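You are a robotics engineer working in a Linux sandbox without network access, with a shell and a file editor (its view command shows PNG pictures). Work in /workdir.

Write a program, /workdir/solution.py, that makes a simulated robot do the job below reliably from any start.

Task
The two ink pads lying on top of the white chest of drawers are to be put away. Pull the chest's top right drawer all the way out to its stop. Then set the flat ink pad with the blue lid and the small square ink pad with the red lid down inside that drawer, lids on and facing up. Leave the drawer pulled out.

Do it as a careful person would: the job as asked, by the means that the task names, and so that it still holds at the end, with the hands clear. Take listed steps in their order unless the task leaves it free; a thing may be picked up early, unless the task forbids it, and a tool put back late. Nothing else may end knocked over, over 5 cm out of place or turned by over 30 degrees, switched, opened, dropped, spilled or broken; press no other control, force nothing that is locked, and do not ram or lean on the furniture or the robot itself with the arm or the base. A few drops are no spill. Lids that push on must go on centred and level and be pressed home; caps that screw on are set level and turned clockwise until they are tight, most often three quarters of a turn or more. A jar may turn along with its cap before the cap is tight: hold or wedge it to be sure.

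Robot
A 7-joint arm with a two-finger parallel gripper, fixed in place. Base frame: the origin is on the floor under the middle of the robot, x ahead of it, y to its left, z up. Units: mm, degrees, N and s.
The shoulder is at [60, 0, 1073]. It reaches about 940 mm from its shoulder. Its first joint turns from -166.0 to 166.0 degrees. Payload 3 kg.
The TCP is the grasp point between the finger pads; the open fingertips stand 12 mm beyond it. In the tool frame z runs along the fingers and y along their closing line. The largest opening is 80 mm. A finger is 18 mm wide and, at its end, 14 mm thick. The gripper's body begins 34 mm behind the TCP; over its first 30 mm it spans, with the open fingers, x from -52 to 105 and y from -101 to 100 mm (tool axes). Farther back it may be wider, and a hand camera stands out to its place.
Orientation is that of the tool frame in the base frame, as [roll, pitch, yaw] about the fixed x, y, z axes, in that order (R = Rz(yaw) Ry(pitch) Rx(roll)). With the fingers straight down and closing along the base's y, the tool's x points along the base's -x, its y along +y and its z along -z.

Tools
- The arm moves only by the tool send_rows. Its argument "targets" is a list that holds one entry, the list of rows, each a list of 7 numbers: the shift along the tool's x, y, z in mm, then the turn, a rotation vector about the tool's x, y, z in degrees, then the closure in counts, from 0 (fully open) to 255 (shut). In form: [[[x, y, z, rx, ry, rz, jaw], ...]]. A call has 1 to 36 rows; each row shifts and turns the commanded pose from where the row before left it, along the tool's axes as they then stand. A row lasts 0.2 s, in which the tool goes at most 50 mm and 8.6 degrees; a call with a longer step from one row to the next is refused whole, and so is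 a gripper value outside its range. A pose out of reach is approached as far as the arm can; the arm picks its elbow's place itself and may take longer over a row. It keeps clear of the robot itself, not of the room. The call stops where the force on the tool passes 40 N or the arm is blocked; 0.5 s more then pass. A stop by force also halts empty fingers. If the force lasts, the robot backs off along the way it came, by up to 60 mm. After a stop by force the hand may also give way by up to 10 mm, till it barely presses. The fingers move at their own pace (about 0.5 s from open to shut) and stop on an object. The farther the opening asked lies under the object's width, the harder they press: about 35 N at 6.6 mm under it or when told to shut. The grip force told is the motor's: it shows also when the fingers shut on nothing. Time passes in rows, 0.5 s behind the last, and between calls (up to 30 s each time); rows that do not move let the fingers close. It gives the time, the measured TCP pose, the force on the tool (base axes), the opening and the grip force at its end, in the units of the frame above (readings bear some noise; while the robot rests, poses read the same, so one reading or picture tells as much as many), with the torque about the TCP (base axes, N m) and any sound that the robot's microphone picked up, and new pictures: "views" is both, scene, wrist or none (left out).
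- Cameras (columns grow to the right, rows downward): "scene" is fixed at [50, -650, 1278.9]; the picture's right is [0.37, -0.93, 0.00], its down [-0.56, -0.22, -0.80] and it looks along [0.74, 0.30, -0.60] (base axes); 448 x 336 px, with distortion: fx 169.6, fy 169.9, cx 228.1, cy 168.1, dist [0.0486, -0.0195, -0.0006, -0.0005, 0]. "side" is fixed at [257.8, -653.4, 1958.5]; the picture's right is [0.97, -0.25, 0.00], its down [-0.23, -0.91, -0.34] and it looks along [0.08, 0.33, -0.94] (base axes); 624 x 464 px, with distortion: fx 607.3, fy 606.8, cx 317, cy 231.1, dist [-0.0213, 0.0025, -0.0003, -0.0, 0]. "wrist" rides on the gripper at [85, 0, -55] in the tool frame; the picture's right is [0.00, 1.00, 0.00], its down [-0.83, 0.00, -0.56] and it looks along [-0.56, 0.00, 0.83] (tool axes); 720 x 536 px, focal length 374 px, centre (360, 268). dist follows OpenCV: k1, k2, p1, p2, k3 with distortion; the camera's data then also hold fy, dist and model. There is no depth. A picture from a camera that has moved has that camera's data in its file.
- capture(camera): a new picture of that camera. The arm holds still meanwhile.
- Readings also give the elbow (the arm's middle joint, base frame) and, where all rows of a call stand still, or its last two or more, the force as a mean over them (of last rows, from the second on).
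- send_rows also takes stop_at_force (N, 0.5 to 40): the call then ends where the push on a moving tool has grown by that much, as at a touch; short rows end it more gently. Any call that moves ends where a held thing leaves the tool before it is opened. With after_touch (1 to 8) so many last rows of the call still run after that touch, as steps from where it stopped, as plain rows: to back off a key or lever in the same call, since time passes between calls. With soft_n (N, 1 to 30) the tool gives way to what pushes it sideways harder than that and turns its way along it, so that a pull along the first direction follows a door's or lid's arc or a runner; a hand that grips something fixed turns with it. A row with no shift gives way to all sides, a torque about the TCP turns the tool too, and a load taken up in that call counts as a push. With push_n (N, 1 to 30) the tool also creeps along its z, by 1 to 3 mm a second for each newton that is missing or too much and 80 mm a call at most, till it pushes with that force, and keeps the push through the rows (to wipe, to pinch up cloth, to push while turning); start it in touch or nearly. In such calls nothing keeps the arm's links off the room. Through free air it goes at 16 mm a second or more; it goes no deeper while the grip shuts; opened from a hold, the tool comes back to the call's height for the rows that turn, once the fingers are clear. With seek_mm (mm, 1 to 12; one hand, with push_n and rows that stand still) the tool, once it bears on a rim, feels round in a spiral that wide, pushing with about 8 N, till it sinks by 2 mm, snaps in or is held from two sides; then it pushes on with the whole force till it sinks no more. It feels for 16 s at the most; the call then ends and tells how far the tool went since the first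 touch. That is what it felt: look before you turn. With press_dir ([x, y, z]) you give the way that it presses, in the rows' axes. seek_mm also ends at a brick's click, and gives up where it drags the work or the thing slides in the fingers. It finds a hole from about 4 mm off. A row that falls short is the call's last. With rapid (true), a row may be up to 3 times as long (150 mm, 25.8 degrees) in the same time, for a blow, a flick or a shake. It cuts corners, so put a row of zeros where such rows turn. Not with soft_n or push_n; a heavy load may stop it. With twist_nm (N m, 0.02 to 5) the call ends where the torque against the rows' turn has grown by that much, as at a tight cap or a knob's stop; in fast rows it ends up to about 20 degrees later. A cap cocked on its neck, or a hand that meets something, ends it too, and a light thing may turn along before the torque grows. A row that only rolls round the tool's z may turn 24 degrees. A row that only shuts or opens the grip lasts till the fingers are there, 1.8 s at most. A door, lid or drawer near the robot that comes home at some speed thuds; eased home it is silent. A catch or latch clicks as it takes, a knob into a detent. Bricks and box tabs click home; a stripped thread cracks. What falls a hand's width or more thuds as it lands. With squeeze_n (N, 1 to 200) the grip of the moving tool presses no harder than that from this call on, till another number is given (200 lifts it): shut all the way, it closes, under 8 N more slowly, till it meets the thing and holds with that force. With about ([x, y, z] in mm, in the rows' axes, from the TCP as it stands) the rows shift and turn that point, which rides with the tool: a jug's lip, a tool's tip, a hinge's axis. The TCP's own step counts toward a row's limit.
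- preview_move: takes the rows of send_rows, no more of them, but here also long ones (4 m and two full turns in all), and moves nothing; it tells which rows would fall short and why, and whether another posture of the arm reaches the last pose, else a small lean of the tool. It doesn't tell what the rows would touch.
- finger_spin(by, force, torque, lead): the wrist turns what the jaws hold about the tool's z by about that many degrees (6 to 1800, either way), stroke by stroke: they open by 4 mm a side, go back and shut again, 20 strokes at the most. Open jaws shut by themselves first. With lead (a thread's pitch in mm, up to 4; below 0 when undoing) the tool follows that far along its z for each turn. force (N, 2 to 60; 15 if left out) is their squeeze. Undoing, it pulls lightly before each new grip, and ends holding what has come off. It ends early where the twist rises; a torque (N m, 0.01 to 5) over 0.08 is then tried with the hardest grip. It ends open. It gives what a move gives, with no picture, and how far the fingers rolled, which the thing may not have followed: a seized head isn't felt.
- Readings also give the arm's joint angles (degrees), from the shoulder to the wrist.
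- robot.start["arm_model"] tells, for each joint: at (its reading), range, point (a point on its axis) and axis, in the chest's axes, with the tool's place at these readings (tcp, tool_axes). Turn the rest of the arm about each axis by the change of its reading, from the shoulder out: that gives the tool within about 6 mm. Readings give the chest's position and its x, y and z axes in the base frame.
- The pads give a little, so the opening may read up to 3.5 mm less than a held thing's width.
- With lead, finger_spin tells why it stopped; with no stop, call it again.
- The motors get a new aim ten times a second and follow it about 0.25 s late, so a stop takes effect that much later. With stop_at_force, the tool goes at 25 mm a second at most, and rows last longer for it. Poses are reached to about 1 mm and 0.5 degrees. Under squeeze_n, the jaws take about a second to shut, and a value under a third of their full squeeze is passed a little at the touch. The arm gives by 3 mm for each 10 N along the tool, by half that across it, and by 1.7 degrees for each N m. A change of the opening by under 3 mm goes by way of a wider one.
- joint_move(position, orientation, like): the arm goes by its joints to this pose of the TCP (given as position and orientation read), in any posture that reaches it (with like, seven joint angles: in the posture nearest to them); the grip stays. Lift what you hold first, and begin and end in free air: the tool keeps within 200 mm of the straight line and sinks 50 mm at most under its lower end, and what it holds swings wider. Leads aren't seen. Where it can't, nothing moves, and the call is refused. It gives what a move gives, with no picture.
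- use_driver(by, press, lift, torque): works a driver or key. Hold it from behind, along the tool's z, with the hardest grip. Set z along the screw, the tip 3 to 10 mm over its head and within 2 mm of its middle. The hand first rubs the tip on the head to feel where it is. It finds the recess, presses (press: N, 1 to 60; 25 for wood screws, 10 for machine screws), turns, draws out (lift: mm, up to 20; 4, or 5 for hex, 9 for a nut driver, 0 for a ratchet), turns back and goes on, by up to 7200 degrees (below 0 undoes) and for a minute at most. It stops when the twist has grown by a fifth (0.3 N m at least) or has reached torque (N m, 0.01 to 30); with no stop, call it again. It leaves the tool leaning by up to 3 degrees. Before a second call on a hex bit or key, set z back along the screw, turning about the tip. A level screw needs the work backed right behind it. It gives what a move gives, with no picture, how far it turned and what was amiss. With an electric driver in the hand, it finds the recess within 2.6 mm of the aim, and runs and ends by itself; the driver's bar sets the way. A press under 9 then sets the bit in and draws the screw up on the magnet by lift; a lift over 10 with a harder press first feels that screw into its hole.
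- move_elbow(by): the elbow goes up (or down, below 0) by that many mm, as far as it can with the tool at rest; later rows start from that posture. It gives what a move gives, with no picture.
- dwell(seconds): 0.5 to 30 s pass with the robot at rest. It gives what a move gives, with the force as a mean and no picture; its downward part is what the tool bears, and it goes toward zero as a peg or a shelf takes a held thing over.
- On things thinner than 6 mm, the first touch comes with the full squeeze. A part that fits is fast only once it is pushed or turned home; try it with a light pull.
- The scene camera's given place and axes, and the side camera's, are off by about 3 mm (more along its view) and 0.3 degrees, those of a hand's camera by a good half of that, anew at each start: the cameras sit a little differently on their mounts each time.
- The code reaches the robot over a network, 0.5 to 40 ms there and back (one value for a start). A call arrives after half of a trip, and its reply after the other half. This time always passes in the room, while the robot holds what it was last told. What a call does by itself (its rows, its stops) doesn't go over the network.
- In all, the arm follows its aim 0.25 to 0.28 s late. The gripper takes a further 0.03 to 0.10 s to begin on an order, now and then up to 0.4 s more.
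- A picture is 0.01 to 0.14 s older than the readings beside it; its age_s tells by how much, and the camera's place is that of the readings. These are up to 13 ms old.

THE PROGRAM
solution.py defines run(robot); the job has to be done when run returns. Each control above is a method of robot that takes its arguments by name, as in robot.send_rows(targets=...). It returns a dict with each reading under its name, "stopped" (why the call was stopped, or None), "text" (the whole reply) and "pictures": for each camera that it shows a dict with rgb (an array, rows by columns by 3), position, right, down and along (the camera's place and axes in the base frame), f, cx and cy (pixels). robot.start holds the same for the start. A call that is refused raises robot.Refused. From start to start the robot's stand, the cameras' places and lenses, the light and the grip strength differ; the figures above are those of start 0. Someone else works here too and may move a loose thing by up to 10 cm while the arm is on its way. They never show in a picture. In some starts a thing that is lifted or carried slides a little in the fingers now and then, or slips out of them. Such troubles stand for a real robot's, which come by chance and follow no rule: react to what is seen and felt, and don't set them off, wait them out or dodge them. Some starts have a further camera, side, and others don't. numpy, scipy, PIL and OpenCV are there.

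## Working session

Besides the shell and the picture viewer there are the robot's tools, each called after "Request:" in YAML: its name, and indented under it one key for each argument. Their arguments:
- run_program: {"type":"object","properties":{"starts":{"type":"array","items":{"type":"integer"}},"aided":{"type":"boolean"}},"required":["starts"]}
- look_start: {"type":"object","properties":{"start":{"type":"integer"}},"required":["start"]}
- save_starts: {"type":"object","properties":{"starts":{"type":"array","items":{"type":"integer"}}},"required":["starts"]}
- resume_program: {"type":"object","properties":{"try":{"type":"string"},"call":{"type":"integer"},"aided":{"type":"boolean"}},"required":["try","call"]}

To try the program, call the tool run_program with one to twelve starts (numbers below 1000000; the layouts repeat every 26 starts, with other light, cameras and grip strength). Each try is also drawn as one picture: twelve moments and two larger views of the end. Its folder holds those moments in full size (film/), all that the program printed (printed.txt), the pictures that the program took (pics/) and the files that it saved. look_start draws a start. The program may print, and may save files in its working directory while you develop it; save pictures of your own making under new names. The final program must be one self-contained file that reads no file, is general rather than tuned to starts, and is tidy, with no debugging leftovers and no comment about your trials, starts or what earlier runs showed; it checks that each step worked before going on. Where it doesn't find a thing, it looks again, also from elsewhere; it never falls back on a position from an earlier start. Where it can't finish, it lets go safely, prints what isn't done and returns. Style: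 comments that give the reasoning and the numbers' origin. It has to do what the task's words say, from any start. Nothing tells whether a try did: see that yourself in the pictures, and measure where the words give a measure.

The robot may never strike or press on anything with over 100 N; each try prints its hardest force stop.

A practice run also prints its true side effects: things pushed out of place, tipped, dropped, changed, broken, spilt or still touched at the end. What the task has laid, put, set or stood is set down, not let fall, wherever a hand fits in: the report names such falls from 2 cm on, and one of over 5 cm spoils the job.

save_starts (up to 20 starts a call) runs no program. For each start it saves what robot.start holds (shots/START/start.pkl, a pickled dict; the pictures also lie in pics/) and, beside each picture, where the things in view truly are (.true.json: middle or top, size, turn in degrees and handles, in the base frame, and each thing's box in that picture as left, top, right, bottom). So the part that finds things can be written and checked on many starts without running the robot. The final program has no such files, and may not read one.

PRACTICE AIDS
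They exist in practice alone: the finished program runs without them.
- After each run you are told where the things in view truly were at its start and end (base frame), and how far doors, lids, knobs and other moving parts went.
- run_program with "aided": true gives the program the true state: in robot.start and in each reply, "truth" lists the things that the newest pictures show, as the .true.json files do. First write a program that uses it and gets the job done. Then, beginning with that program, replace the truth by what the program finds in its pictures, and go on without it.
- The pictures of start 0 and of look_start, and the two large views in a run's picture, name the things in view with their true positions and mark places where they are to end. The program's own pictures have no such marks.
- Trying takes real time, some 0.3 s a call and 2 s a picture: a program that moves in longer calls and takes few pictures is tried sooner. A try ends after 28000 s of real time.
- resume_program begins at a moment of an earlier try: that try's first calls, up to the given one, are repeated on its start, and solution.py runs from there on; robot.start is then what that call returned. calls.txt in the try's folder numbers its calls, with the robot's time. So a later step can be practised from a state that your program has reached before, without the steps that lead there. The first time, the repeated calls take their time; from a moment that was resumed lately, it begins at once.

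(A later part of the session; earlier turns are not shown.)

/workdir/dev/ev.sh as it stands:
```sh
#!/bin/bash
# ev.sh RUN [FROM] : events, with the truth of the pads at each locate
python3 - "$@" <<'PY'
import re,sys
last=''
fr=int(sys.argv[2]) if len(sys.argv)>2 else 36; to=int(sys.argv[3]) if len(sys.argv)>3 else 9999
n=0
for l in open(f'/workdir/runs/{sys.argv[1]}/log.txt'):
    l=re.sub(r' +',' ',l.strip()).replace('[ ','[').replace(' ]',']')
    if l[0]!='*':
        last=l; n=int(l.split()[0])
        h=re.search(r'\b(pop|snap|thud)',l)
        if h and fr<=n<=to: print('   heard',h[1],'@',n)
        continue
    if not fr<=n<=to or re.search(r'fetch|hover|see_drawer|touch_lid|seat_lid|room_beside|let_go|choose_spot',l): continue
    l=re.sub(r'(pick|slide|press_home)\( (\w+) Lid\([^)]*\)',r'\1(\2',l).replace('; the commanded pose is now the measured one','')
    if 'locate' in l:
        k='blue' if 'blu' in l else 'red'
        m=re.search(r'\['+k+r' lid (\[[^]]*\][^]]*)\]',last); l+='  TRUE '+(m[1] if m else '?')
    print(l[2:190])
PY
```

```bash
cd /workdir && cat src/d_*.py src/e_*.py
```

```text
# ---------------------------------------------------------------------------------- planning

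# Maps cover the front of the top and the open drawer: rows are u, columns are v.
CELL = 2.0
MAP_US, MAP_VS = np.arange(-300, 340, CELL), np.arange(TOP_LEFT, TOP_RIGHT, CELL)
MAP = np.stack(np.meshgrid(MAP_US, MAP_VS, indexing="ij"), -1)
MAP_U, MAP_V = MAP[..., 0], MAP[..., 1]


def cell_of(point):
    return np.unravel_index(np.linalg.norm(MAP - point[:2], axis=-1).argmin(), MAP_U.shape)


def covered(offsets, heading, half_length, half_width):
    """Which of these offsets (u, v) lie in a rectangle whose length runs along `heading`."""
    local = np.abs(offsets @ turn_z(heading)[:2, :2])
    return (local[..., 0] <= half_length) & (local[..., 1] <= half_width)


def under_pad(offsets, pad, heading, margin=0.0):
    return covered(offsets, heading, pad.length / 2 + margin, pad.width / 2 + margin)


def around_lid(pad, lid, margin):
    return under_pad(MAP - lid.top[:2], pad, heading_of(lid.axes[:, 0]), margin)


def under_fingers(offsets, pad, heading):
    offsets, inner = offsets - pad.offset * turn_z(heading)[:2, 0], pad.opening / 2
    return (covered(offsets, heading, FINGER_HALF_WIDTH, inner + FINGER_THICKNESS)
            & ~covered(offsets, heading, FINGER_HALF_WIDTH, inner))


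def see_clutter(view, frame, level, surface):
    """Map of the coloured or very dark things on a white or grey `surface` (a mask)."""
    # The things about are 1 to 3 cm high, so the map is drawn at the height of their tops.
    rgb, seen = view.plan(cv2.blur(view.rgb, (3, 3)), frame, MAP_US, MAP_VS, level + 15)
    # The black fingertips may show a little beyond their mask.
    seen = surface & (cv2.erode(seen.astype(np.uint8), np.ones((5, 5))) > 0)
    if seen.sum() < 100:
        return np.zeros(seen.shape, bool)
    # The bare surface is the half with the least colour; it gives the camera's colour cast.
    colour = rgb.min(axis=2) / (rgb.max(axis=2) + 1)
    bare = np.median(rgb[seen & (colour >= np.median(colour[seen]))], axis=0)
    rgb /= np.maximum(bare, 1)
    return seen & ((rgb.min(axis=2) < 0.75 * rgb.max(axis=2)) | (rgb.max(axis=2) < 0.25))


def crowding(clutter, footprint, pad, heading, blur):
    """For every cell, the area (mm^2) of clutter under a footprint centred there.

    The clutter is blurred by `blur` mm, so that coming close to it costs something too.
    """
    span = np.arange(-72, 73, CELL)          # holds the larger pad and the fingers at any heading
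    kernel = footprint(np.stack(np.meshgrid(span, span, indexing="ij"), -1), pad, heading)
    blurred = cv2.GaussianBlur(clutter.astype(np.float32), (0, 0), blur / CELL)
    return np.maximum(cv2.filter2D(blurred, -1, kernel.astype(np.float32)), 0) * CELL ** 2


def cheapest_ways(cost, start):
    """Summed cost per mm from the cell `start` to every cell, and each cell's forerunner."""
    columns = cost.shape[1]
    steps = {1: 1.0, columns: 1.0, columns - 1: 2 ** 0.5, columns + 1: 2 ** 0.5}
    flat = cost.ravel()
    graph = diags([(flat[:-k] + flat[k:]) / 2 * length * CELL for k, length in steps.items()],
                  list(steps), format="csr")
    total, before = dijkstra(graph, directed=False, return_predecessors=True,
                             indices=np.ravel_multi_index(start, cost.shape))
    return total.reshape(cost.shape), before


def wrist_turn(point, heading, shoulder):
    """The hand's heading counted from the way to the shoulder: about minus the last joint."""
    # The count wraps round in the part of the circle that the joint does not reach.
    return (heading - heading_of(shoulder - point) + 135) % 360 - 135


def square_to(lid, heading):
    """The tool axes that are square to the lid and have about this heading."""
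    return lid.axes @ pointing_down(90 * round((heading - heading_of(lid.axes[:, 0])) / 90))


def plan_grasp(pad, lid, clutter, allowed, hand_fits, shoulder):
    """The heading to take a pad with (or None), and the way to slide it first (may be empty).

    `allowed` tells where the pad's middle may be, hand_fits(axes, margin) where the hand can
    take it.  Costs are counted in mm of sliding.  Clutter weighs so much that a detour of some
    centimetres is better than an overlap of one millimetre.
    """
    yaw, here = heading_of(lid.axes[:, 0]), cell_of(lid.top)
    clutter = clutter & ~around_lid(pad, lid, 5.0)
    # A sliding pad strays from its way by some millimetres, so a margin round it counts too.
    in_the_way = sum(crowding(clutter, partial(under_pad, margin=margin), pad, yaw, 2.0)
                     for margin in (0.0, 8.0))
    sliding, before = cheapest_ways(1 + in_the_way / 10 + 100 * ~allowed, here)
    best = (np.inf, None, None)
    for heading in yaw + np.arange(0, 360, 90 if pad.length == pad.width else 180):
        turn = wrist_turn(lid.top, heading, shoulder)
        if not WRIST_RANGE[0] < turn < WRIST_RANGE[1]:
            continue
        # A slide costs 60 to begin with.  It has to end well inside the hand's range, and with
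        # more room for the fingers than is asked of a pad that is taken where it lies.
        tight, roomy = (6 * crowding(clutter, under_fingers, pad, heading, blur) for blur in (2, 4))
        just, well = (hand_fits(square_to(lid, heading), margin) for margin in (0.0, 6.0))
        cost = np.where(allowed & well, 60 + sliding + in_the_way / 2 + roomy, np.inf)
        cost[here] = tight[here] if just[here] else np.inf
        # Best is the heading that is needed in the drawer, with both fingertips equally high.
        cost += abs(turn - 180) / 20 + 100 * abs(lid.axes[:, 2] @ turn_z(heading)[:, 1])
        if cost.min() < best[0]:
            best = (cost.min(), heading, cost.argmin())
    _, heading, cell = best
    if heading is None:
        return None, []
    way = [cell]
    while before[way[-1]] >= 0:
        way.append(before[way[-1]])
    if len(way) == 1:
        return heading, []
    corners = cv2.approxPolyDP(MAP.reshape(-1, 2)[way[::-1]].astype(np.float32), 3.0, False)
    return heading, list(corners[1:, 0])


# ---------------------------------------------------------------------------------- the arm

ROWS_PER_CALL = 36


class Arm:
    """The robot's controls, with poses given in `frame`."""

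    def __init__(self, robot):
        self.robot, self.reply = robot, robot.start
        self.frame = Frame()
        self.mount = measure_mount(robot.start)
        self.jaw = 0
        self.lid_loose = False   # a lid pops as it comes loose and snaps as it goes home

    @property
    def point(self):
        return self.frame.from_base(self.reply["position"])

    @property
    def axes(self):
        return self.frame.axes.T @ tool_axes(self.reply)

    @property
    def shoulder(self):
        return self.frame.from_base(SHOULDER)

    @property
    def opening(self):
        return self.reply["opening"]

    @property
    def holding(self):
        return self.reply["finger_force"] > 5 and self.opening > 5

    def _send(self, rows, **options):
        """Returns why the rows were stopped, or None."""
        self.reply = self.robot.send_rows(targets=[rows], **options)
        heard = str(self.reply.get("heard"))
        if "pop" in heard or "snap" in heard:
            self.lid_loose = heard.rfind("pop") > heard.rfind("snap")
        return self.reply["stopped"]

    def _rest(self, rows=1, **options):
        return self._send([[0] * 6 + [self.jaw]] * rows, **options)

    def look(self):
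        self._rest(views="wrist")
        return View(self.reply, "wrist", self.mount)

    def _rows(self, point, axes, step):
        """Rows for a straight line.  The hand turns the way round that its last joint allows."""
        ends = [(self.point, self.axes), (point, self.axes if axes is None else axes)]
        shoulder = self.shoulder
        headings = [heading_of(shoulder - p) + wrist_turn(p, heading_of(a[:, 0]), shoulder)
                    for p, a in ends]
        turn = headings[1] - headings[0]
        first, last = (turn_z(-heading) @ a for heading, (_, a) in zip(headings, ends))
        swing = Rotation.from_matrix(first.T @ last).as_rotvec(degrees=True)
        shift = point - self.point
        # A row may turn by 8.6 degrees.
        count = int(max(np.linalg.norm(shift) / step, (abs(turn) + np.linalg.norm(swing)) / 8)) + 1
        poses = [turn_z(headings[0] + turn * t) @ first
                 @ Rotation.from_rotvec(swing * t, degrees=True).as_matrix()
                 for t in np.linspace(0, 1, count + 1)]
        return [[*(a.T @ shift / count).tolist(),
                 *Rotation.from_matrix(a.T @ b).as_rotvec(degrees=True).tolist(), self.jaw]
                for a, b in zip(poses, poses[1:])]

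    def _go(self, point, axes, step, **options):
        """Send the rows for a straight line; returns why they were stopped, or None."""
        rows = self._rows(np.asarray(point, float), axes, step)
        for first in range(0, len(rows), ROWS_PER_CALL):
            if self._send(rows[first:first + ROWS_PER_CALL], **options):
                return self.reply["stopped"]
        return None

    def move(self, point, axes=None, step=40.0, within=6.0):
        """Go through free air, correcting for the arm's sag until it is `within` that many mm."""
        axes = self.axes if axes is None else axes
        for _ in range(3):
            stopped = self._go(point, axes, step)
            if stopped:
                raise Failure(f"a move was stopped: {stopped}")
            miss = np.linalg.norm(self.point - point)
            if miss < within:
                break
        if miss > 15.0:          # far more than sag explains
            raise Failure("a pose was out of reach")

    def lift(self, height):
        if self.point[2] < height:
            self.move([*self.point[:2], height], step=25.0)

    def feel(self, point, force, step=3.0):
        """Go slowly toward `point`; tells whether the hand met something on the way."""
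        return bool(self._go(point, None, step, stop_at_force=force))

    def press(self, force, shift=(0.0, 0.0)):
        """Keep pressing down with this force, at rest or while going by `shift` (u, v)."""
        options = dict(push_n=force, press_dir=(self.axes.T @ -UP).tolist())
        if np.any(shift):
            stopped = self._go(self.point + [*shift, 0.0], None, 4.0, **options)
        else:
            stopped = self._rest(4, **options)
        if stopped:
            raise Failure(f"pressing was stopped: {stopped}")

    def grip(self, opening):
        self.jaw = round(255 * (1 - opening / MAX_OPENING))
        if self._rest():         # a jolt halts the fingers on their way
            self._rest()

    def pinch(self):
        """Shut the fingers slowly, as they do under 8 N, and then squeeze with no limit."""
        self.jaw = 255
        for squeeze in (7, 200):
            self._rest(squeeze_n=squeeze)

    def raise_elbow(self):
        """Bring the elbow back into the upright plane through shoulder and hand.

        Left alone it creeps sideways from move to move, until joints run into their limits.
        """
        joints = self.reply["joint angles"]
        if abs(joints[2]) < 20:
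            return
        position = self.reply["position"]
        like = [heading_of(position - SHOULDER), 0, 0, joints[3], 0, *joints[5:]]
        try:
            self.reply = self.robot.joint_move(position=position, like=like,
                                               orientation=self.reply["orientation"])
        except self.robot.Refused:
            self.reply = self.robot.move_elbow(by=300)
```

```bash
cd /workdir && cat src/f_*.py
```

```text
# ---------------------------------------------------------------------------------- the job

# The hand's body stays this far off the drawer's walls: twice what sight and arm are off by.
WALL_GAP = 8.0
# Higher up, wrist and camera are up to 10 wider than the hand, and have to pass the top's edge.
EDGE_GAP = WALL_GAP + 12.0
# Down to this height of the TCP the hand's body (34 behind it) is clear of the box's rim.
ABOVE_BOX_Z = RIM_Z - 20.0
# From this travel on, the leaning hand fits between the top's edge and the drawer's panel.
PANEL_IN_REACH = 125.0
# A touch is six times the force reading's noise.  Under 5 N a rubber fingertip holds on a lid
# better than the pad does on the furniture.
TOUCH, PRESS_TO_SLIDE = 3.0, 5.0
# A lid takes about 10 N to snap home: twice that is pressed, and thrice if it will not go.
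PRESS_HOME = (20.0, 30.0)
# A pad that gives no trouble takes 3 to 5 rounds of looking and acting.
ROUNDS_PER_PAD = 16
DRAWER = "drawer"


def level_under(point):
    return TOP_Z if point[0] < 0 else FLOOR_Z


def lies_flat(lid):
    return lid.top[2] < level_under(lid.top) + PAD_HEIGHT + 1


def lies_in_drawer(lid):
    return level_under(lid.top) == FLOOR_Z and lies_flat(lid)


class Job:
    def __init__(self, robot):
        self.arm = Arm(robot)
        self.travel = 0.0         # how far the drawer is out
        self.seen_at_stop = 0.0   # the travel that the camera showed with the drawer at its stop
        self.last_seen = {}       # pad -> the middle of its lid
        self.bumps = []           # maps of where the fingers met something unseen
        self.contents = np.zeros(MAP_U.shape, bool)  # map of the other things in the drawer
        self.settled = set()      # pads that were set down in the drawer, or can't be any more
        self.unlatched = set()    # pads whose lid came loose and was pressed in vain

    # The chest and its drawer

    def find_chest(self):
        """Give the arm the chest's frame: roughly from all cameras, then finely from near by."""
        arm = self.arm
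        views = [View(arm.reply, camera, arm.mount) for camera in arm.reply["pictures"]]
        middle = [-TOP_DEPTH / 2, (TOP_LEFT + TOP_RIGHT) / 2, TOP_Z]
        # Only the hand turns until the chest is found, as a wall may be near.  Its camera looks
        # against the tool's x.
        headings = [heading_of(arm.point - search_chest(views).to_base(middle))]
        headings += [heading_of(SHOULDER - arm.point) + turn for turn in (-60, 0, 60, 130, 190)]
        for heading in headings:
            arm.move(arm.point, pointing_down(heading))
            views.append(arm.look())
            frame = align_front(views[-1], search_chest(views))
            if frame:
                break
        else:
            raise Failure("the chest of drawers was not found")
        arm.frame = frame
        self.survey()
        # Each of these places has the top's front right corner in view from 25 to 35 cm.
        for point in ([60, 20, 1050], [100, 90, 1080], [60, -60, 1120]):
            arm.move(point, pointing_down(0))
            view = arm.look()
            frame = align_front(view, arm.frame)
            frame = frame and align_side(view, frame)
            if frame:
                arm.frame = frame
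                return
        raise Failure("the corner of the chest's top was not seen")

    def survey(self):
        """Look from where the whole top fits in the picture, and note where the pads lie."""
        arm = self.arm
        arm.lift(CLEAR_Z)
        arm.move([150, (TOP_LEFT + TOP_RIGHT) / 2, 1170], pointing_down(0))
        view = arm.look()
        if not self.travel:
            arm.frame = align_front(view, arm.frame) or arm.frame
        for pad in (BLUE, RED):
            self.spot_lid(view, pad, TOP_Z)

    def see_drawer(self):
        """A view of the drawer over its whole travel, and the travel that it shows (or None)."""
        self.arm.lift(CLEAR_Z)
        self.arm.move([210, 0, 1040], pointing_down(0, 13))
        self.arm.raise_elbow()
        view = self.arm.look()
        return view, drawer_travel(view, self.arm.frame)

    def open_drawer(self):
        """Look and pull by turns, until the drawer is seen to stay where its stop was felt."""
        at_stop = False
        for _ in range(7):
            seen = self.see_drawer()[1]
            # Sight and touch agree to half a centimetre.
            if at_stop and seen and seen > self.travel - 10:
                self.seen_at_stop = seen
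                return
            # The panel of a drawer that is nearly shut is hidden under the top.
            self.travel = seen or self.travel
            try:
                if self.travel < PANEL_IN_REACH:
                    self.pull_handle()
                else:
                    at_stop = self.pull_panel()
            except Failure as trouble:
                print(f"Pulling the drawer again: {trouble}.")
        raise Failure("the drawer did not come out to its stop")

    def pull_handle(self):
        """Draw the drawer out by its bar until the hand fits between the top and the panel."""
        arm = self.arm
        # The jaws close from above and below.  The hand comes 30 degrees from the side away
        # from the shoulder and 10 from above, which leaves the wrist room in front of the base.
        side = 1 if arm.shoulder[1] < 0 else -1
        level = turn_z(30 * side) @ [[0, 0, -1], [-side, 0, 0], [0, side, 0]]
        axes = Rotation.from_euler("y", -10, degrees=True).as_matrix() @ level
        bar, along = HANDLE + [self.travel, 0, 0], axes[:, 2]
        arm.grip(MAX_OPENING)
        # The hand tips over while it is above the top's level and its half span in front of it.
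        arm.move([bar[0] + 120, 0, 950], pointing_down(0))
        arm.move([bar[0] + 90, 30 * side, 900], axes)
        arm.move(bar - 50 * along, axes, within=2.0)
        try:
            if arm.feel(bar + 2 * along, 8, step=5.0):
                raise Failure("the fingers met something before the handle")
            # Centred and closing slowly, neither finger strikes the bar.
            arm.move(bar + 2 * along, axes, within=1.0)
            arm.pinch()
            if abs(arm.opening - BAR_THICKNESS) > 4:
                raise Failure("the fingers missed the handle")
            start = arm.point
            arm.feel(start + [PANEL_IN_REACH + 15 - self.travel, 0, 0], 30, step=5.0)
            self.travel += arm.point[0] - start[0]
        finally:
            arm.grip(MAX_OPENING)
            arm.move(arm.point - 35 * along, step=20.0)
            arm.move([arm.point[0] + 10, 20 * side, 950])

    def pull_panel(self):
        """Hook the shut fingers behind the panel and pull; tells whether the stop was felt."""
        arm = self.arm
        # Leaning the fingers toward the robot keeps the wrist away from the shoulder.
        axes = pointing_down(0, 12)
        tip = (axes @ [FINGER_HALF_WIDTH, 0, FINGER_TIP])[0]
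        depth = PANEL_Z - 12                 # the fingertips stay above the rim of the box
        u = self.travel + PANEL_INNER - tip - 10
        arm.grip(0)
        arm.move([u, 0, PANEL_Z + 55], axes, within=2.0)
        if arm.feel([u, 0, depth], 5, step=5.0):
            raise Failure("the fingers met something behind the panel")
        # The runners take 10 N at most.  A real stop holds in the same place a second time.
        # No drawer comes out as far as the chest is deep.
        at_stop = False
        for _ in range(4):
            held = arm.feel([TOP_DEPTH + PANEL_INNER - 40, 0, depth], 20, step=8.0)
            before, self.travel = self.travel, arm.point[0] + tip - PANEL_INNER
            arm.move(arm.point - [10, 0, 0])
            at_stop = held and self.travel < before + 3
            if at_stop or not held:
                break
        arm.grip(MAX_OPENING)
        return at_stop

    # Where pads and hand may be

    def surface(self, level, margin):
        """Map of the top, or of the drawer's floor in front of it, `margin` in from the edges."""
        if level == TOP_Z:
            us, vs = (-TOP_DEPTH, 0.0), (TOP_LEFT, TOP_RIGHT)
        else:
            us, vs = (0.0, self.travel + FRONT_WALL), (-BOX_HALF_WIDTH, BOX_HALF_WIDTH)
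        return ((us[0] + margin <= MAP_U) & (MAP_U <= us[1] - margin)
                & (vs[0] + margin <= MAP_V) & (MAP_V <= vs[1] - margin))

    def clutter(self, view, level):
        # Drawn at the height of the things' tops, what lies beyond an edge moves in by up to 12.
        return see_clutter(view, self.arm.frame, level, self.surface(level, 12.0))

    def hand_fits(self, pad, level, axes, margin):
        """Map of where the pad's middle may be for the hand to hold it with these axes."""
        tcp = MAP + pad.offset * axes[:2, 0]
        outline = HAND_OUTLINE @ axes[:2].T
        low, high = tcp + outline.min(axis=0), tcp + outline.max(axis=0)
        if level == TOP_Z:
            outward = tcp - self.arm.shoulder[:2]
            distance = np.linalg.norm(outward, axis=-1)
            # The hand comes over the pad upright, so only a lean inward changes the reach.
            lean = np.degrees(np.arcsin(outward @ axes[:2, 2] / distance))
            reached = distance < REACH - margin + REACH_PER_DEGREE * np.minimum(lean, 0)
            return reached & (low[..., 1] > TOP_LEFT + margin)   # a wall stands beyond that edge
        side = BOX_HALF_WIDTH - WALL_GAP - margin
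        front = self.travel + FRONT_WALL - WALL_GAP - margin
        return ((low[..., 0] > EDGE_GAP + margin) & (high[..., 0] < front)
                & (low[..., 1] > -side) & (high[..., 1] < side))

    def within_box(self, point):
        """The place nearest to `point` where the hand fits in the drawer with heading 180."""
        side = BOX_HALF_WIDTH - WALL_GAP - HAND_HALF_SPAN - 4
        front = self.travel + FRONT_WALL - WALL_GAP - HAND_BACK
        return np.clip(point, [EDGE_GAP + HAND_CAMERA, -side, FLOOR_Z], [front, side, np.inf])

    def choose_spot(self, pad, lid, side):
        """The place on the drawer's floor with most room for the pad and the opening fingers.

        The hand needs the drawer's length behind it for its camera (heading 180).  Among equal
        places the one farthest to `side` is taken, which leaves room for the other pad.
        """
        seen = self.clutter(self.see_drawer()[0], FLOOR_Z)
        # Under a pad that has fallen into the drawer, the floor is as it was seen before.
        self.contents = np.where(around_lid(pad, lid, 15.0), self.contents, seen)
        taken = self.contents | ~self.surface(FLOOR_Z, 0.0)
        cost = sum(crowding(taken, shape, pad, 180.0, 5.0) for shape in (under_pad, under_fingers))
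        fits = self.hand_fits(pad, FLOOR_Z, pointing_down(180), 4.0)
        cost = np.where(fits, cost - side * MAP_V / 20, np.inf)
        # Through the blur, a neighbour that all but touches the pad makes about 150 mm^2.
        if cost.min() > 150:
            raise Lost(f"there is no free place for the {pad.name} in the drawer")
        return MAP.reshape(-1, 2)[cost.argmin()]

    def room_beside(self, pad, lid, view, side):
        """How far the pad can slide toward this side of the drawer, with 30 to spare."""
        yaw = heading_of(lid.axes[:, 0])
        taken = self.clutter(view, FLOOR_Z) & ~around_lid(pad, lid, 10.0)
        in_the_way = crowding(taken | ~self.surface(FLOOR_Z, 0.0), under_pad, pad, yaw, 2.0)
        free = 0.0
        while (in_the_way[cell_of(lid.top + [0, side * (free + 30), 0])] < 60
               and free < BOX_HALF_WIDTH):
            free += CELL
        # A finger's breadth is not worth a slide.
        return free if free >= FINGER_THICKNESS else 0.0

    # Finding a pad

    def spot_lid(self, view, pad, level, misfit=1.3):
        """The pad's lid if this view shows it on the top or in the drawer, as `level` says.

        The right lid fits to within 1 mm, other things of its colour to several.
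        """
        for lid in find_lids(view, self.arm.frame, pad, level):
            if lid.misfit < misfit and self.surface(level, 0.0)[cell_of(lid.top)]:
                self.last_seen[pad] = lid.top
                return lid
        return None

    def look_down(self, point):
        """A view from above of this point of the top or the drawer."""
        arm = self.arm
        arm.lift(CLEAR_Z)
        if level_under(point) == FLOOR_Z:
            arm.move(self.within_box([point[0] - 20, 0, CLEAR_Z]), pointing_down(180))
        else:
            # A lean of 34 degrees points the camera straight down and puts it 40 beyond the TCP.
            outward = (point - arm.shoulder)[:2]
            distance = np.linalg.norm(outward)
            tcp = arm.shoulder[:2] + outward * min(distance - 40, REACH + 40) / distance
            arm.move([*tcp, TOP_Z + 140], pointing_down(heading_of(outward), 34))
        return arm.look()

    def places_to_look(self, pad):
        """Where it was last seen, where wide views show it now, and then all along the top."""
        if pad in self.last_seen:
            yield self.last_seen.pop(pad)
        if self.spot_lid(self.see_drawer()[0], pad, FLOOR_Z) is None:
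            self.survey()
        if pad in self.last_seen:
            yield self.last_seen.pop(pad)
        for v in (-100, -350, 100):          # each view from above spans about 400
            yield np.array([-100, v, TOP_Z])

    def locate(self, pad):
        """The pad's lid and the view that shows it."""
        self.arm.lift(CLEAR_Z)
        self.arm.grip(MAX_OPENING)
        for point in self.places_to_look(pad):
            view = self.look_down(point)
            lid = self.spot_lid(view, pad, level_under(point))
            if lid:
                return lid, view
        raise Lost(f"the {pad.name} was not found lying lid up")

    def hover(self, pad, lid, offset, axes):
        """Hold the TCP over lid.top + offset and look again, for the pad may have been moved."""
        point = lid.top + offset + 45 * UP   # from here the fingers do not hide the lid yet
        if level_under(point) == FLOOR_Z:
            self.arm.move([*point[:2], CLEAR_Z], axes)
        self.arm.move([*point[:2], max(point[2], ABOVE_BOX_Z)], axes, within=3.0)
        # This slanting view may catch glare, and nothing else can pass for the lid in its place.
        now = self.spot_lid(self.arm.look(), pad, level_under(lid.top), misfit=2.5)
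        if now is None or np.linalg.norm((now.top - lid.top)[:2]) > 10:
            raise Failure(f"the {pad.name} is no longer where it was")
        return now

    # Handling a pad

    def touch_lid(self, pad, goal):
        """Come down until a fingertip rests on the lid, which should be with the TCP at `goal`."""
        arm = self.arm
        arm.move([*goal[:2], max(goal[2] + 12, ABOVE_BOX_Z)], step=20.0, within=1.5)
        # A lid without its pad would be 8 lower.
        if not arm.feel(goal - 7 * UP, TOUCH) or arm.point[2] > goal[2] + 7:
            raise Failure(f"the lid of the {pad.name} was not felt where it was seen")

    def seat_lid(self, pad):
        """Press on the lid under the fingertip.  One that has popped must be heard to snap."""
        arm = self.arm
        arm.lid_loose |= pad in self.unlatched
        for force in PRESS_HOME:
            arm.press(force)
            if not arm.lid_loose:
                self.unlatched.discard(pad)
                return
        # The next grip may centre the lid on its pad, so the job goes on.
        print(f"The lid of the {pad.name} was not heard to snap home.")
        self.unlatched.add(pad)
        arm.lid_loose = False

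    def slide(self, pad, lid, way):
        """On the top, press a loose lid home and draw the pad along `way` under the fingertips."""
        arm = self.arm
        outward = (lid.top - arm.shoulder)[:2]
        lean = np.clip((np.linalg.norm(outward) - REACH + 20) / REACH_PER_DEGREE, 0, 40)
        axes = pointing_down(heading_of(outward), lean)
        # Leaning fingers touch with the edge of their tips.
        offset = -axes @ [-FINGER_HALF_WIDTH * min(lean / 5, 1), 0, FINGER_TIP]
        lid = self.hover(pad, lid, offset, axes)
        arm.grip(0)
        self.touch_lid(pad, lid.top + offset)
        if arm.lid_loose:
            self.seat_lid(pad)
        for point in way:
            arm.press(PRESS_TO_SLIDE, point + offset[:2] - arm.point[:2])
        self.last_seen[pad] = arm.point - offset

    def pick(self, pad, lid, heading):
        """Close the fingers on the pad, square to its lid and with about this heading."""
        arm = self.arm
        lid = self.hover(pad, lid, pad.offset * turn_z(heading)[:, 0], pointing_down(heading))
        axes = square_to(lid, heading)
        goal, along = lid.top + axes @ [pad.offset, 0, GRIP_DEPTH], axes[:, 2]
        arm.grip(pad.opening)
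        # The hand goes by touch from where its tips are 7 over the lid.
        arm.move(goal - max(26, ABOVE_BOX_Z - goal[2]) * along, axes, step=20.0, within=1.0)
        # Under the lid only 8 mm of the body show, so the tips go right down to the surface,
        # and then just clear of it, for they would jam on it in closing.  Beside a tilted pad
        # the lower finger meets the surface earlier.  Bare tips touch hard, so they go slowly.
        if not arm.feel(goal + 5 * along, TOUCH, step=2.0):
            arm.move(goal, within=1.5)
        elif (goal - arm.point) @ along < (3 if lies_flat(lid) else 6):
            arm.move(arm.point - 1.5 * along)
        else:
            self.bumps.append(under_fingers(MAP - lid.top[:2], pad, heading))
            raise Failure(f"a finger met something beside the {pad.name}")
        arm.grip(0)
        self.settled.discard(pad)
        # The fingers' rubber gives, so the opening reads a little under the pad's width.
        if abs(arm.opening - pad.width + 1) > 3.5:
            raise Failure(f"the fingers did not close on the {pad.name}")
        if arm.lid_loose:
            raise Failure(f"the lid of the {pad.name} came loose in the grip")

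    def slippage(self, pad):
        """How far the pad is seen to have slid in the fingers, along the tool's x and z."""
        arm = self.arm
        view = arm.look()
        if not arm.holding:
            raise Failure(f"the {pad.name} slipped from the fingers")
        gripped = Lid(arm.point - arm.axes @ [pad.offset, 0, GRIP_DEPTH], arm.axes * [1, -1, -1])
        # So near the camera, the held lid is by far the largest patch of its colour.
        blobs = lid_blobs(view, pad)
        lid = fit_lid(view, arm.frame, pad, blobs[0], gripped, [0, 2]) if blobs else gripped
        slid = (arm.axes.T @ (lid.top - gripped.top))[[0, 2]]
        # A fit that is poor, or would put the pad outside the fingers, tells nothing.
        return slid if lid.misfit < 2 and np.abs(slid).max() < pad.length / 2 else np.zeros(2)

    def carry(self, pad, spot):
        """Lift the pad, take it low over the top and then over the drawer, and set it down."""
        arm = self.arm
        height = arm.point[2] + 2 * PAD_HEIGHT   # it passes 20 over the other pad
        tcp = spot - [pad.offset, 0]
        arm.lift(height)
        # The fingertips have to reach past the lid, or they hold nothing but that.
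        if self.slippage(pad)[1] > GRIP_DEPTH + FINGER_TIP - LID_HEIGHT or arm.lid_loose:
            raise Failure(f"the {pad.name} is not firm in the fingers")
        if level_under(arm.point) == TOP_Z:
            # The pad keeps over the top, near its front edge, until it is wholly between the
            # drawer's sides, and sinks as soon as it is past the edge.  So it is never over the
            # room's floor, and never higher than it has to be.
            lane, past = -(BLUE.width / 2 + 12), BLUE.length / 2 + 12
            gate = BOX_HALF_WIDTH - past
            upright = pointing_down(heading_of(arm.axes[:, 0]))
            arm.move([lane, arm.point[1], height], upright, step=30.0)
            for u, v in ((lane, np.clip(arm.point[1], -gate, gate)), (past, tcp[1])):
                arm.move([u, v, height], pointing_down(180), step=30.0)
        elif abs(heading_of(-arm.axes[:, 0])) > 5:
            arm.lift(TOP_Z)                  # the hand has no room to turn in the box
            arm.move([*tcp, TOP_Z], pointing_down(180), step=30.0)
        arm.move([*tcp, ABOVE_BOX_Z], pointing_down(180), step=30.0, within=1.5)
        tcp[0] += self.slippage(pad)[0]
        if not arm.feel(self.within_box([*tcp, FLOOR_Z + 8]), TOUCH) or not arm.holding:
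            raise Failure(f"the {pad.name} did not come to stand in the fingers")
        arm.grip(pad.opening)
        self.settled.add(pad)

    def let_go(self):
        """Set down whatever the hand holds, right below it or where it fits in the drawer."""
        arm = self.arm
        if not arm.holding:
            return
        if level_under(arm.point) == FLOOR_Z and arm.point[2] > RIM_Z:
            arm.move(self.within_box(arm.point), pointing_down(180), step=20.0)
        arm.feel([*arm.point[:2], level_under(arm.point) + 8], TOUCH)
        arm.grip(min(arm.opening + 16, MAX_OPENING))

    def press_home(self, pad, lid, shift):
        """In the drawer, press the lid home and slide the pad by up to `shift` (u, v).

        Tells whether a finger could get near enough to the lid's middle for that.
        """
        arm = self.arm
        # One finger of the open hand gets farther to the side than the hand's middle can.
        finger = (MAX_OPENING + FINGER_THICKNESS) / 2
        goal = self.within_box(lid.top + [0, -np.sign(shift[1]) * finger, FINGER_TIP])
        aside = abs(goal[1] - lid.top[1])
        if aside > finger + pad.width / 3 or abs(goal[0] - lid.top[0]) > pad.width / 3:
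            return False
        arm.move([*goal[:2], CLEAR_Z], pointing_down(180))
        arm.grip(np.clip(2 * aside - FINGER_THICKNESS, 0, MAX_OPENING))
        self.touch_lid(pad, goal)
        self.seat_lid(pad)
        if np.any(shift):
            arm.press(PRESS_TO_SLIDE, (self.within_box(goal + [*shift, 0]) - goal)[:2])
        return True

    def fetch(self, pad, lid, view, side):
        """Bring a pad into the drawer, or first slide it to where the hand can take it."""
        arm = self.arm
        level = level_under(lid.top)
        # What a pad is propped on is lower than the fingertips go, unless they find otherwise.
        clutter = self.clutter(view, level) & bool(lies_flat(lid) or self.bumps)
        clutter = np.any([clutter, *self.bumps], axis=0)
        # With its middle 24 from the edge, even the blue pad has five sixths on the top.
        allowed = self.surface(level, 24.0)
        if level == FLOOR_Z and not lies_flat(lid):
            # It drags the things under it along, and those have to stay within 5 cm.
            allowed &= np.linalg.norm(MAP - lid.top[:2], axis=-1) < 30
        heading, way = plan_grasp(pad, lid, clutter, allowed,
                                  partial(self.hand_fits, pad, level), arm.shoulder)
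        if heading is None:
            self.leave(pad, lid)
        elif not way and not arm.lid_loose:
            spot = self.choose_spot(pad, lid, side)
            self.pick(pad, lid, heading)
            try:
                self.carry(pad, spot)
            finally:
                self.last_seen[pad] = arm.point
        elif level == TOP_Z:
            self.slide(pad, lid, way)
        elif not self.press_home(pad, lid, way[-1] - lid.top[:2] if way else (0.0, 0.0)):
            self.leave(pad, lid)

    def leave(self, pad, lid):
        """Give up on a pad that the hand cannot get at."""
        if not lies_in_drawer(lid):
            raise Lost(f"the hand cannot get at the {pad.name}")
        print(f"The {pad.name} fell into the drawer and has to stay as it lies.")
        self.settled.add(pad)

    def put_away(self, pad, make_room):
        """Look, do the one thing that is needed next, and look again; tells whether it is in.

        The hand can only set a pad down near the drawer's middle, so to make room for the
        other one it then slides the pad aside.
        """
        side = -1 if pad is BLUE else 1
        self.bumps, presses = [], 0
        for _ in range(ROUNDS_PER_PAD):
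            try:
                lid, view = self.locate(pad)
                # A pad that got into the drawer by falling is taken up and set down properly.
                if pad not in self.settled or not lies_in_drawer(lid):
                    presses = 0
                    self.fetch(pad, lid, view, side)
                    continue
                shift = side * self.room_beside(pad, lid, view, side) if make_room else 0.0
                if presses >= (3 if shift else 1):
                    return True
                self.press_home(pad, lid, (0.0, shift))
                presses += 1
            except Lost as trouble:
                print(f"Going on without it: {trouble}.")
                break
            except Failure as trouble:
                print(f"Trying again: {trouble}.")
                self.let_go()
        return False

    # The whole job

    def check(self):
        """What a last look shows to be undone.  Two looks at the drawer agree to 1 mm."""
        view, seen = self.see_drawer()
        undone = [pad for pad in (BLUE, RED)
                  if pad in self.unlatched or not self.spot_lid(view, pad, FLOOR_Z)]
        return undone if seen and seen > self.seen_at_stop - 3 else [DRAWER] + undone

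    def withdraw(self):
        """Leave nothing in the fingers, and the hand clear of everything."""
        for step in (self.let_go, partial(self.arm.lift, CLEAR_Z)):
            try:
                step()
            except (Failure, self.arm.robot.Refused) as trouble:
                print(f"While withdrawing: {trouble}.")


def run(robot):
    job = Job(robot)
    undone = [DRAWER, BLUE, RED]
    try:
        job.find_chest()
        for _ in range(2):
            if DRAWER in undone:
                job.open_drawer()
                undone.remove(DRAWER)
            for pad in list(undone):
                if job.put_away(pad, make_room=len(undone) > 1):
                    undone.remove(pad)
            undone += [thing for thing in job.check() if thing not in undone]
            if not undone:
                print("Both ink pads lie in the drawer, and the drawer is out at its stop.")
                return
    except (Failure, robot.Refused) as trouble:
        print(f"Giving up: {trouble}.")
        job.withdraw()
    for thing in undone:
        task = "pulling the drawer out" if thing == DRAWER else f"putting the {thing.name} away"
        print(f"Not done: {task}.")
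```

```bash
cd /workdir && ls runs | tail -20; dev/ev.sh 053_start8; cat runs/053_start8/printed.txt | tail -20; ls runs/053_start8
```

```text
051_start4214
051_start4319
051_start4427
051_start4512
051_start4610
051_start4715
051_start4820
051_start4925
051_start5017
051_start5120
052_start1
052_start14
052_start2
052_start3
052_start4
052_start7
053_start11
053_start5
053_start6
053_start8
@37 locate( blu) -> (Lid([-56.9 -374.5 880.],90.1,tilt 0.0) )  TRUE [-58.2 -374.7 874.] y90 t0
plan -> (90.1 ())
@49 pick(blu 90.1) -> None
@51 slippage( blu) -> [0.5 0.4]
   heard thud @ 53
@53 carry( blu [236. -24.]) !! a move was stopped: forced drop
@62 locate( blu) -> (Lid([86.2 -35.8 736.],5.0,tilt 20.2) )  TRUE [82.8 -37.6 726.] y-175 t17
plan -> (5.0 ([86. -22.]))
@62 press_home(blu [-0.2 13.8]) -> False
@62 leave( blu Lid([86.2 -35.8 736.],5.0,tilt 20.2)) !! the hand cannot get at the blue ink pad
@62 put_away( blu) -> False
@67 locate( red) -> (Lid([-59.3 -104.8 880.],90.7,tilt 0.0) )  TRUE [-60.1 -105.3 874.] y91 t0
plan -> (180.7 ())
@77 pick(red 180.7) -> None
@79 slippage( red) -> [0. 0.]
@82 carry( red [234. 24.]) !! a move was stopped: forced drop
@92 survey() -> None F([375.1 -565.1],135.06)
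@94 locate( red) -> (Lid([-2.1 -37. 880.],89.7,tilt 0.0) )  TRUE [-2.7 -36.8 874.] y90 t0
plan -> (179.7 ())
@103 pick(red 179.7) -> None
@105 slippage( red) -> [0. 0.]
@110 slippage( red) !! the red ink pad slipped from the fingers
@110 carry( red [234. 24.]) !! the red ink pad slipped from the fingers
@115 locate( red) -> (Lid([234.8 25.1 719.],89.7,tilt 0.0) )  TRUE [232.8 24.5 713.] y90 t0
plan -> (89.7 ([212. 26.] [184. 6.]))
@122 press_home(red [-50.8 -19.1]) -> True
@127 locate( red) -> (Lid([182.6 7.3 719.],89.9,tilt 0.0) )  TRUE [181.2 6.9 713.] y90 t0
plan -> (179.9 ([194. 14.] [216. 14.]))
@134 press_home(red [33.4 6.7]) -> True
@139 locate( red) -> (Lid([216.9 13.9 719.],179.8,tilt 0.0) )  TRUE [214.4 13.2 713.] y90 t0
plan -> (449.8 ([212. 22.] [196. 22.] [184. 10.]))
@145 press_home(red [-32.9 -3.9]) -> True
@150 locate( red) -> (Lid([182.7 11. 719.],90.0,tilt 0.0) )  TRUE [181.2 11.1 713.] y90 t0
plan -> (180.0 ([198. 26.] [228. 26.] [232. 22.]))
@157 press_home(red [49.3 11.]) -> True
@162 locate( red) -> (Lid([232.7 21.3 719.],88.9,tilt 0.0) )  TRUE [230. 21.7 713.] y90 t0
plan -> (358.9 ([240. 32.] [240. 56.] [232. 64.] [210. 64.] [198. 50.] [196. 28.] [178. 12.]))
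@169 press_home(red [-54.7 -9.3]) -> True
@174 locate( red) -> (Lid([177.1 13.6 719.],0.1,tilt 0.0) )  TRUE [175.5 14. 713.] y90 t0
plan -> (180.1 ())
@185 pick(red 180.1) -> None
@187 slippage( red) -> [0. 0.]
@189 slippage( red) -> [3.1 0.6]
@191 carry( red [202. 24.]) -> None
@195 locate( red) -> (Lid([202.1 24.6 719.],-0.2,tilt 0.0) )  TRUE [199.6 23.8 713.] y90 t0
@202 press_home(red (0.0 68.0)) -> True
@207 locate( red) -> (Lid([200.4 73. 719.],0.2,tilt 0.0) )  TRUE [198.2 71.9 713.] y90 t0
@214 press_home(red (0.0 20.0)) -> True
@219 locate( red) -> (Lid([199.7 73.1 719.],-179.9,tilt 0.0) )  TRUE [197.5 72.6 713.] y90 t0
@226 press_home(red (0.0 18.0)) -> True
@231 locate( red) -> (Lid([198.5 73.4 719.],90.1,tilt 0.0) )  TRUE [196.1 72.6 713.] y90 t0
@231 put_away( red) -> True
@235 check() -> ()
@238 locate( blu) -> (Lid([86. -35.9 734.6],5.2,tilt 19.1) )  TRUE [82.1 -36.8 726.] y-175 t17
plan -> (5.2 ([86. -22.]))
@238 press_home(blu [0. 13.9]) -> False
@238 leave( blu Lid([86. -35.9 734.6],5.2,tilt 19.1)) !! the hand cannot get at the blue ink pad
@238 put_away( blu) -> False
@241 check() -> ()
forced drop row 11 of 12 [-45.8 -79.1 913.4]
Trying again: a move was stopped: forced drop.
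Going on without it: the hand cannot get at the blue ink pad.
forced drop row 2 of 5 [ 60.7  22.6 913.1]
Trying again: a move was stopped: forced drop.
Trying again: the red ink pad slipped from the fingers.
Going on without it: the hand cannot get at the blue ink pad.
Not done: putting the blue ink pad away.
calls.txt
film
film.png
log.txt
pics
printed.txt
solution.py
```

```bash
cd /workdir && dev/ev.sh 053_start6; cat runs/053_start6/printed.txt | tail -20
```

```text
@37 open_drawer() -> None
@40 locate( blu) -> (Lid([-54.9 -375.3 880.],90.2,tilt 0.0) )  TRUE [-55.3 -375.1 874.] y90 t0
plan -> (90.2 ())
@51 pick(blu 90.2) -> None
@53 slippage( blu) -> [1.4 -0.]
   heard thud @ 57
@57 carry( blu [236. -24.]) !! a move was stopped: forced drop
@61 locate( blu) -> (Lid([72.4 -20.9 719.],178.4,tilt 0.0) )  TRUE [63.4 -21. 733.] y-180 t0
plan -> (358.4 ())
@69 pick(blu 358.4) !! the blue ink pad is no longer where it was
@74 locate( blu) -> (Lid([72.6 -21.2 719.],178.2,tilt 0.0) )  TRUE [63.4 -21. 733.] y-180 t0
plan -> (358.2 ())
@81 pick(blu 358.2) !! the blue ink pad is no longer where it was
@85 locate( blu) -> (Lid([65.8 -20.3 736.6],179.8,tilt 0.0) )  TRUE [63.4 -21. 733.] y-180 t0
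plan -> (359.8 ())
@100 pick(blu 359.8) -> None
@102 slippage( blu) -> [0.7 0.3]
   heard thud @ 104
@104 carry( blu [236. -24.]) !! a move was stopped: stopped in row 11: the held thing left the tool
@108 locate( blu) -> (Lid([110.8 -32.6 739.2],25.3,tilt 0.0) )  TRUE [109.4 -31.9 733.] y-155 t0
plan -> (25.3 ([110. -20.]))
   heard pop @ 114
   heard pop @ 115
@116 press_home(blu [-0.8 12.6]) -> True
   heard snap @ 117
@121 locate( blu) -> (Lid([109.1 -20.4 738.7],25.4,tilt 0.0) )  TRUE [108.4 -19.9 733.] y-155 t0
plan -> (25.4 ())
@134 pick(blu 25.4) -> None
@136 slippage( blu) -> [-0. 2.1]
@140 slippage( blu) -> [-0.1 1.7]
@142 carry( blu [236. -24.]) -> None
@147 locate( blu) -> (Lid([237. -22.9 719.],0.3,tilt 0.0) )  TRUE [235.4 -22.8 713.] y0 t0
@155 press_home(blu (0.0 -54.0)) -> True
@160 locate( blu) -> (Lid([236.6 -73.4 719.],0.4,tilt 0.0) )  TRUE [234.4 -72.8 713.] y0 t0
@160 put_away( blu) -> True
@163 locate( red) -> (Lid([-52.9 -105.1 880.],0.2,tilt 0.0) )  TRUE [-53.5 -105.1 874.] y90 t0
plan -> (180.2 ())
@174 pick(red 180.2) -> None
@176 slippage( red) -> [0. 0.]
@179 carry( red [218. 24.]) !! a move was stopped: forced drop
@188 survey() -> None F([666.4 -85.],179.94)
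@190 locate( red) -> (Lid([-47.7 -78.1 880.],-179.9,tilt 0.0) )  TRUE [-48.5 -78.1 874.] y90 t0
plan -> (-179.9 ())
@200 pick(red -179.9) -> None
@202 slippage( red) -> [0. 0.]
   heard thud @ 205
@206 carry( red [216. 24.]) !! a move was stopped: stopped in row 1: the held thing left the tool
@210 locate( red) -> (Lid([47. 9.3 745.3],43.0,tilt 0.0) )  TRUE [45.4 10. 733.] y43 t0
plan -> (None ())
@210 leave( red Lid([47. 9.3 745.3],43.0,tilt 0.0)) !! the hand cannot get at the red ink pad
@210 put_away( red) -> False
@213 check() -> (blu)
@216 locate( red) -> (Lid([47.1 9.4 745.5],43.6,tilt 0.0) )  TRUE [45.4 10. 733.] y43 t0
plan -> (None ())
@216 leave( red Lid([47.1 9.4 745.5],43.6,tilt 0.0)) !! the hand cannot get at the red ink pad
@216 put_away( red) -> False
@221 locate( blu) -> (Lid([236.2 -73.4 719.],0.4,tilt 0.0) )  TRUE [234.4 -72.8 713.] y0 t0
@228 press_home(blu (0.0 -0.0)) -> True
@233 locate( blu) -> (Lid([235.5 -73.7 719.],0.5,tilt 0.0) )  TRUE [233.4 -72.8 713.] y0 t0
@233 put_away( blu) -> True
@237 check() -> (blu)
forced drop row 0 of 8 [122.5 -22.4 864.2]
Trying again: a move was stopped: forced drop.
Trying again: the blue ink pad is no longer where it was.
Trying again: the blue ink pad is no longer where it was.
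Trying again: a move was stopped: stopped in row 11: the held thing left the tool; the commanded pose is now the measured one.
The lid of the blue ink pad was not heard to snap home.
The lid of the blue ink pad was not heard to snap home.
forced drop row 1 of 5 [ 37.8   4.6 912.1]
Trying again: a move was stopped: forced drop.
Trying again: a move was stopped: stopped in row 1: the held thing left the tool; the commanded pose is now the measured one.
Going on without it: the hand cannot get at the red ink pad.
Going on without it: the hand cannot get at the red ink pad.
The lid of the blue ink pad was not heard to snap home.
Not done: putting the red ink pad away.
Not done: putting the blue ink pad away.
```

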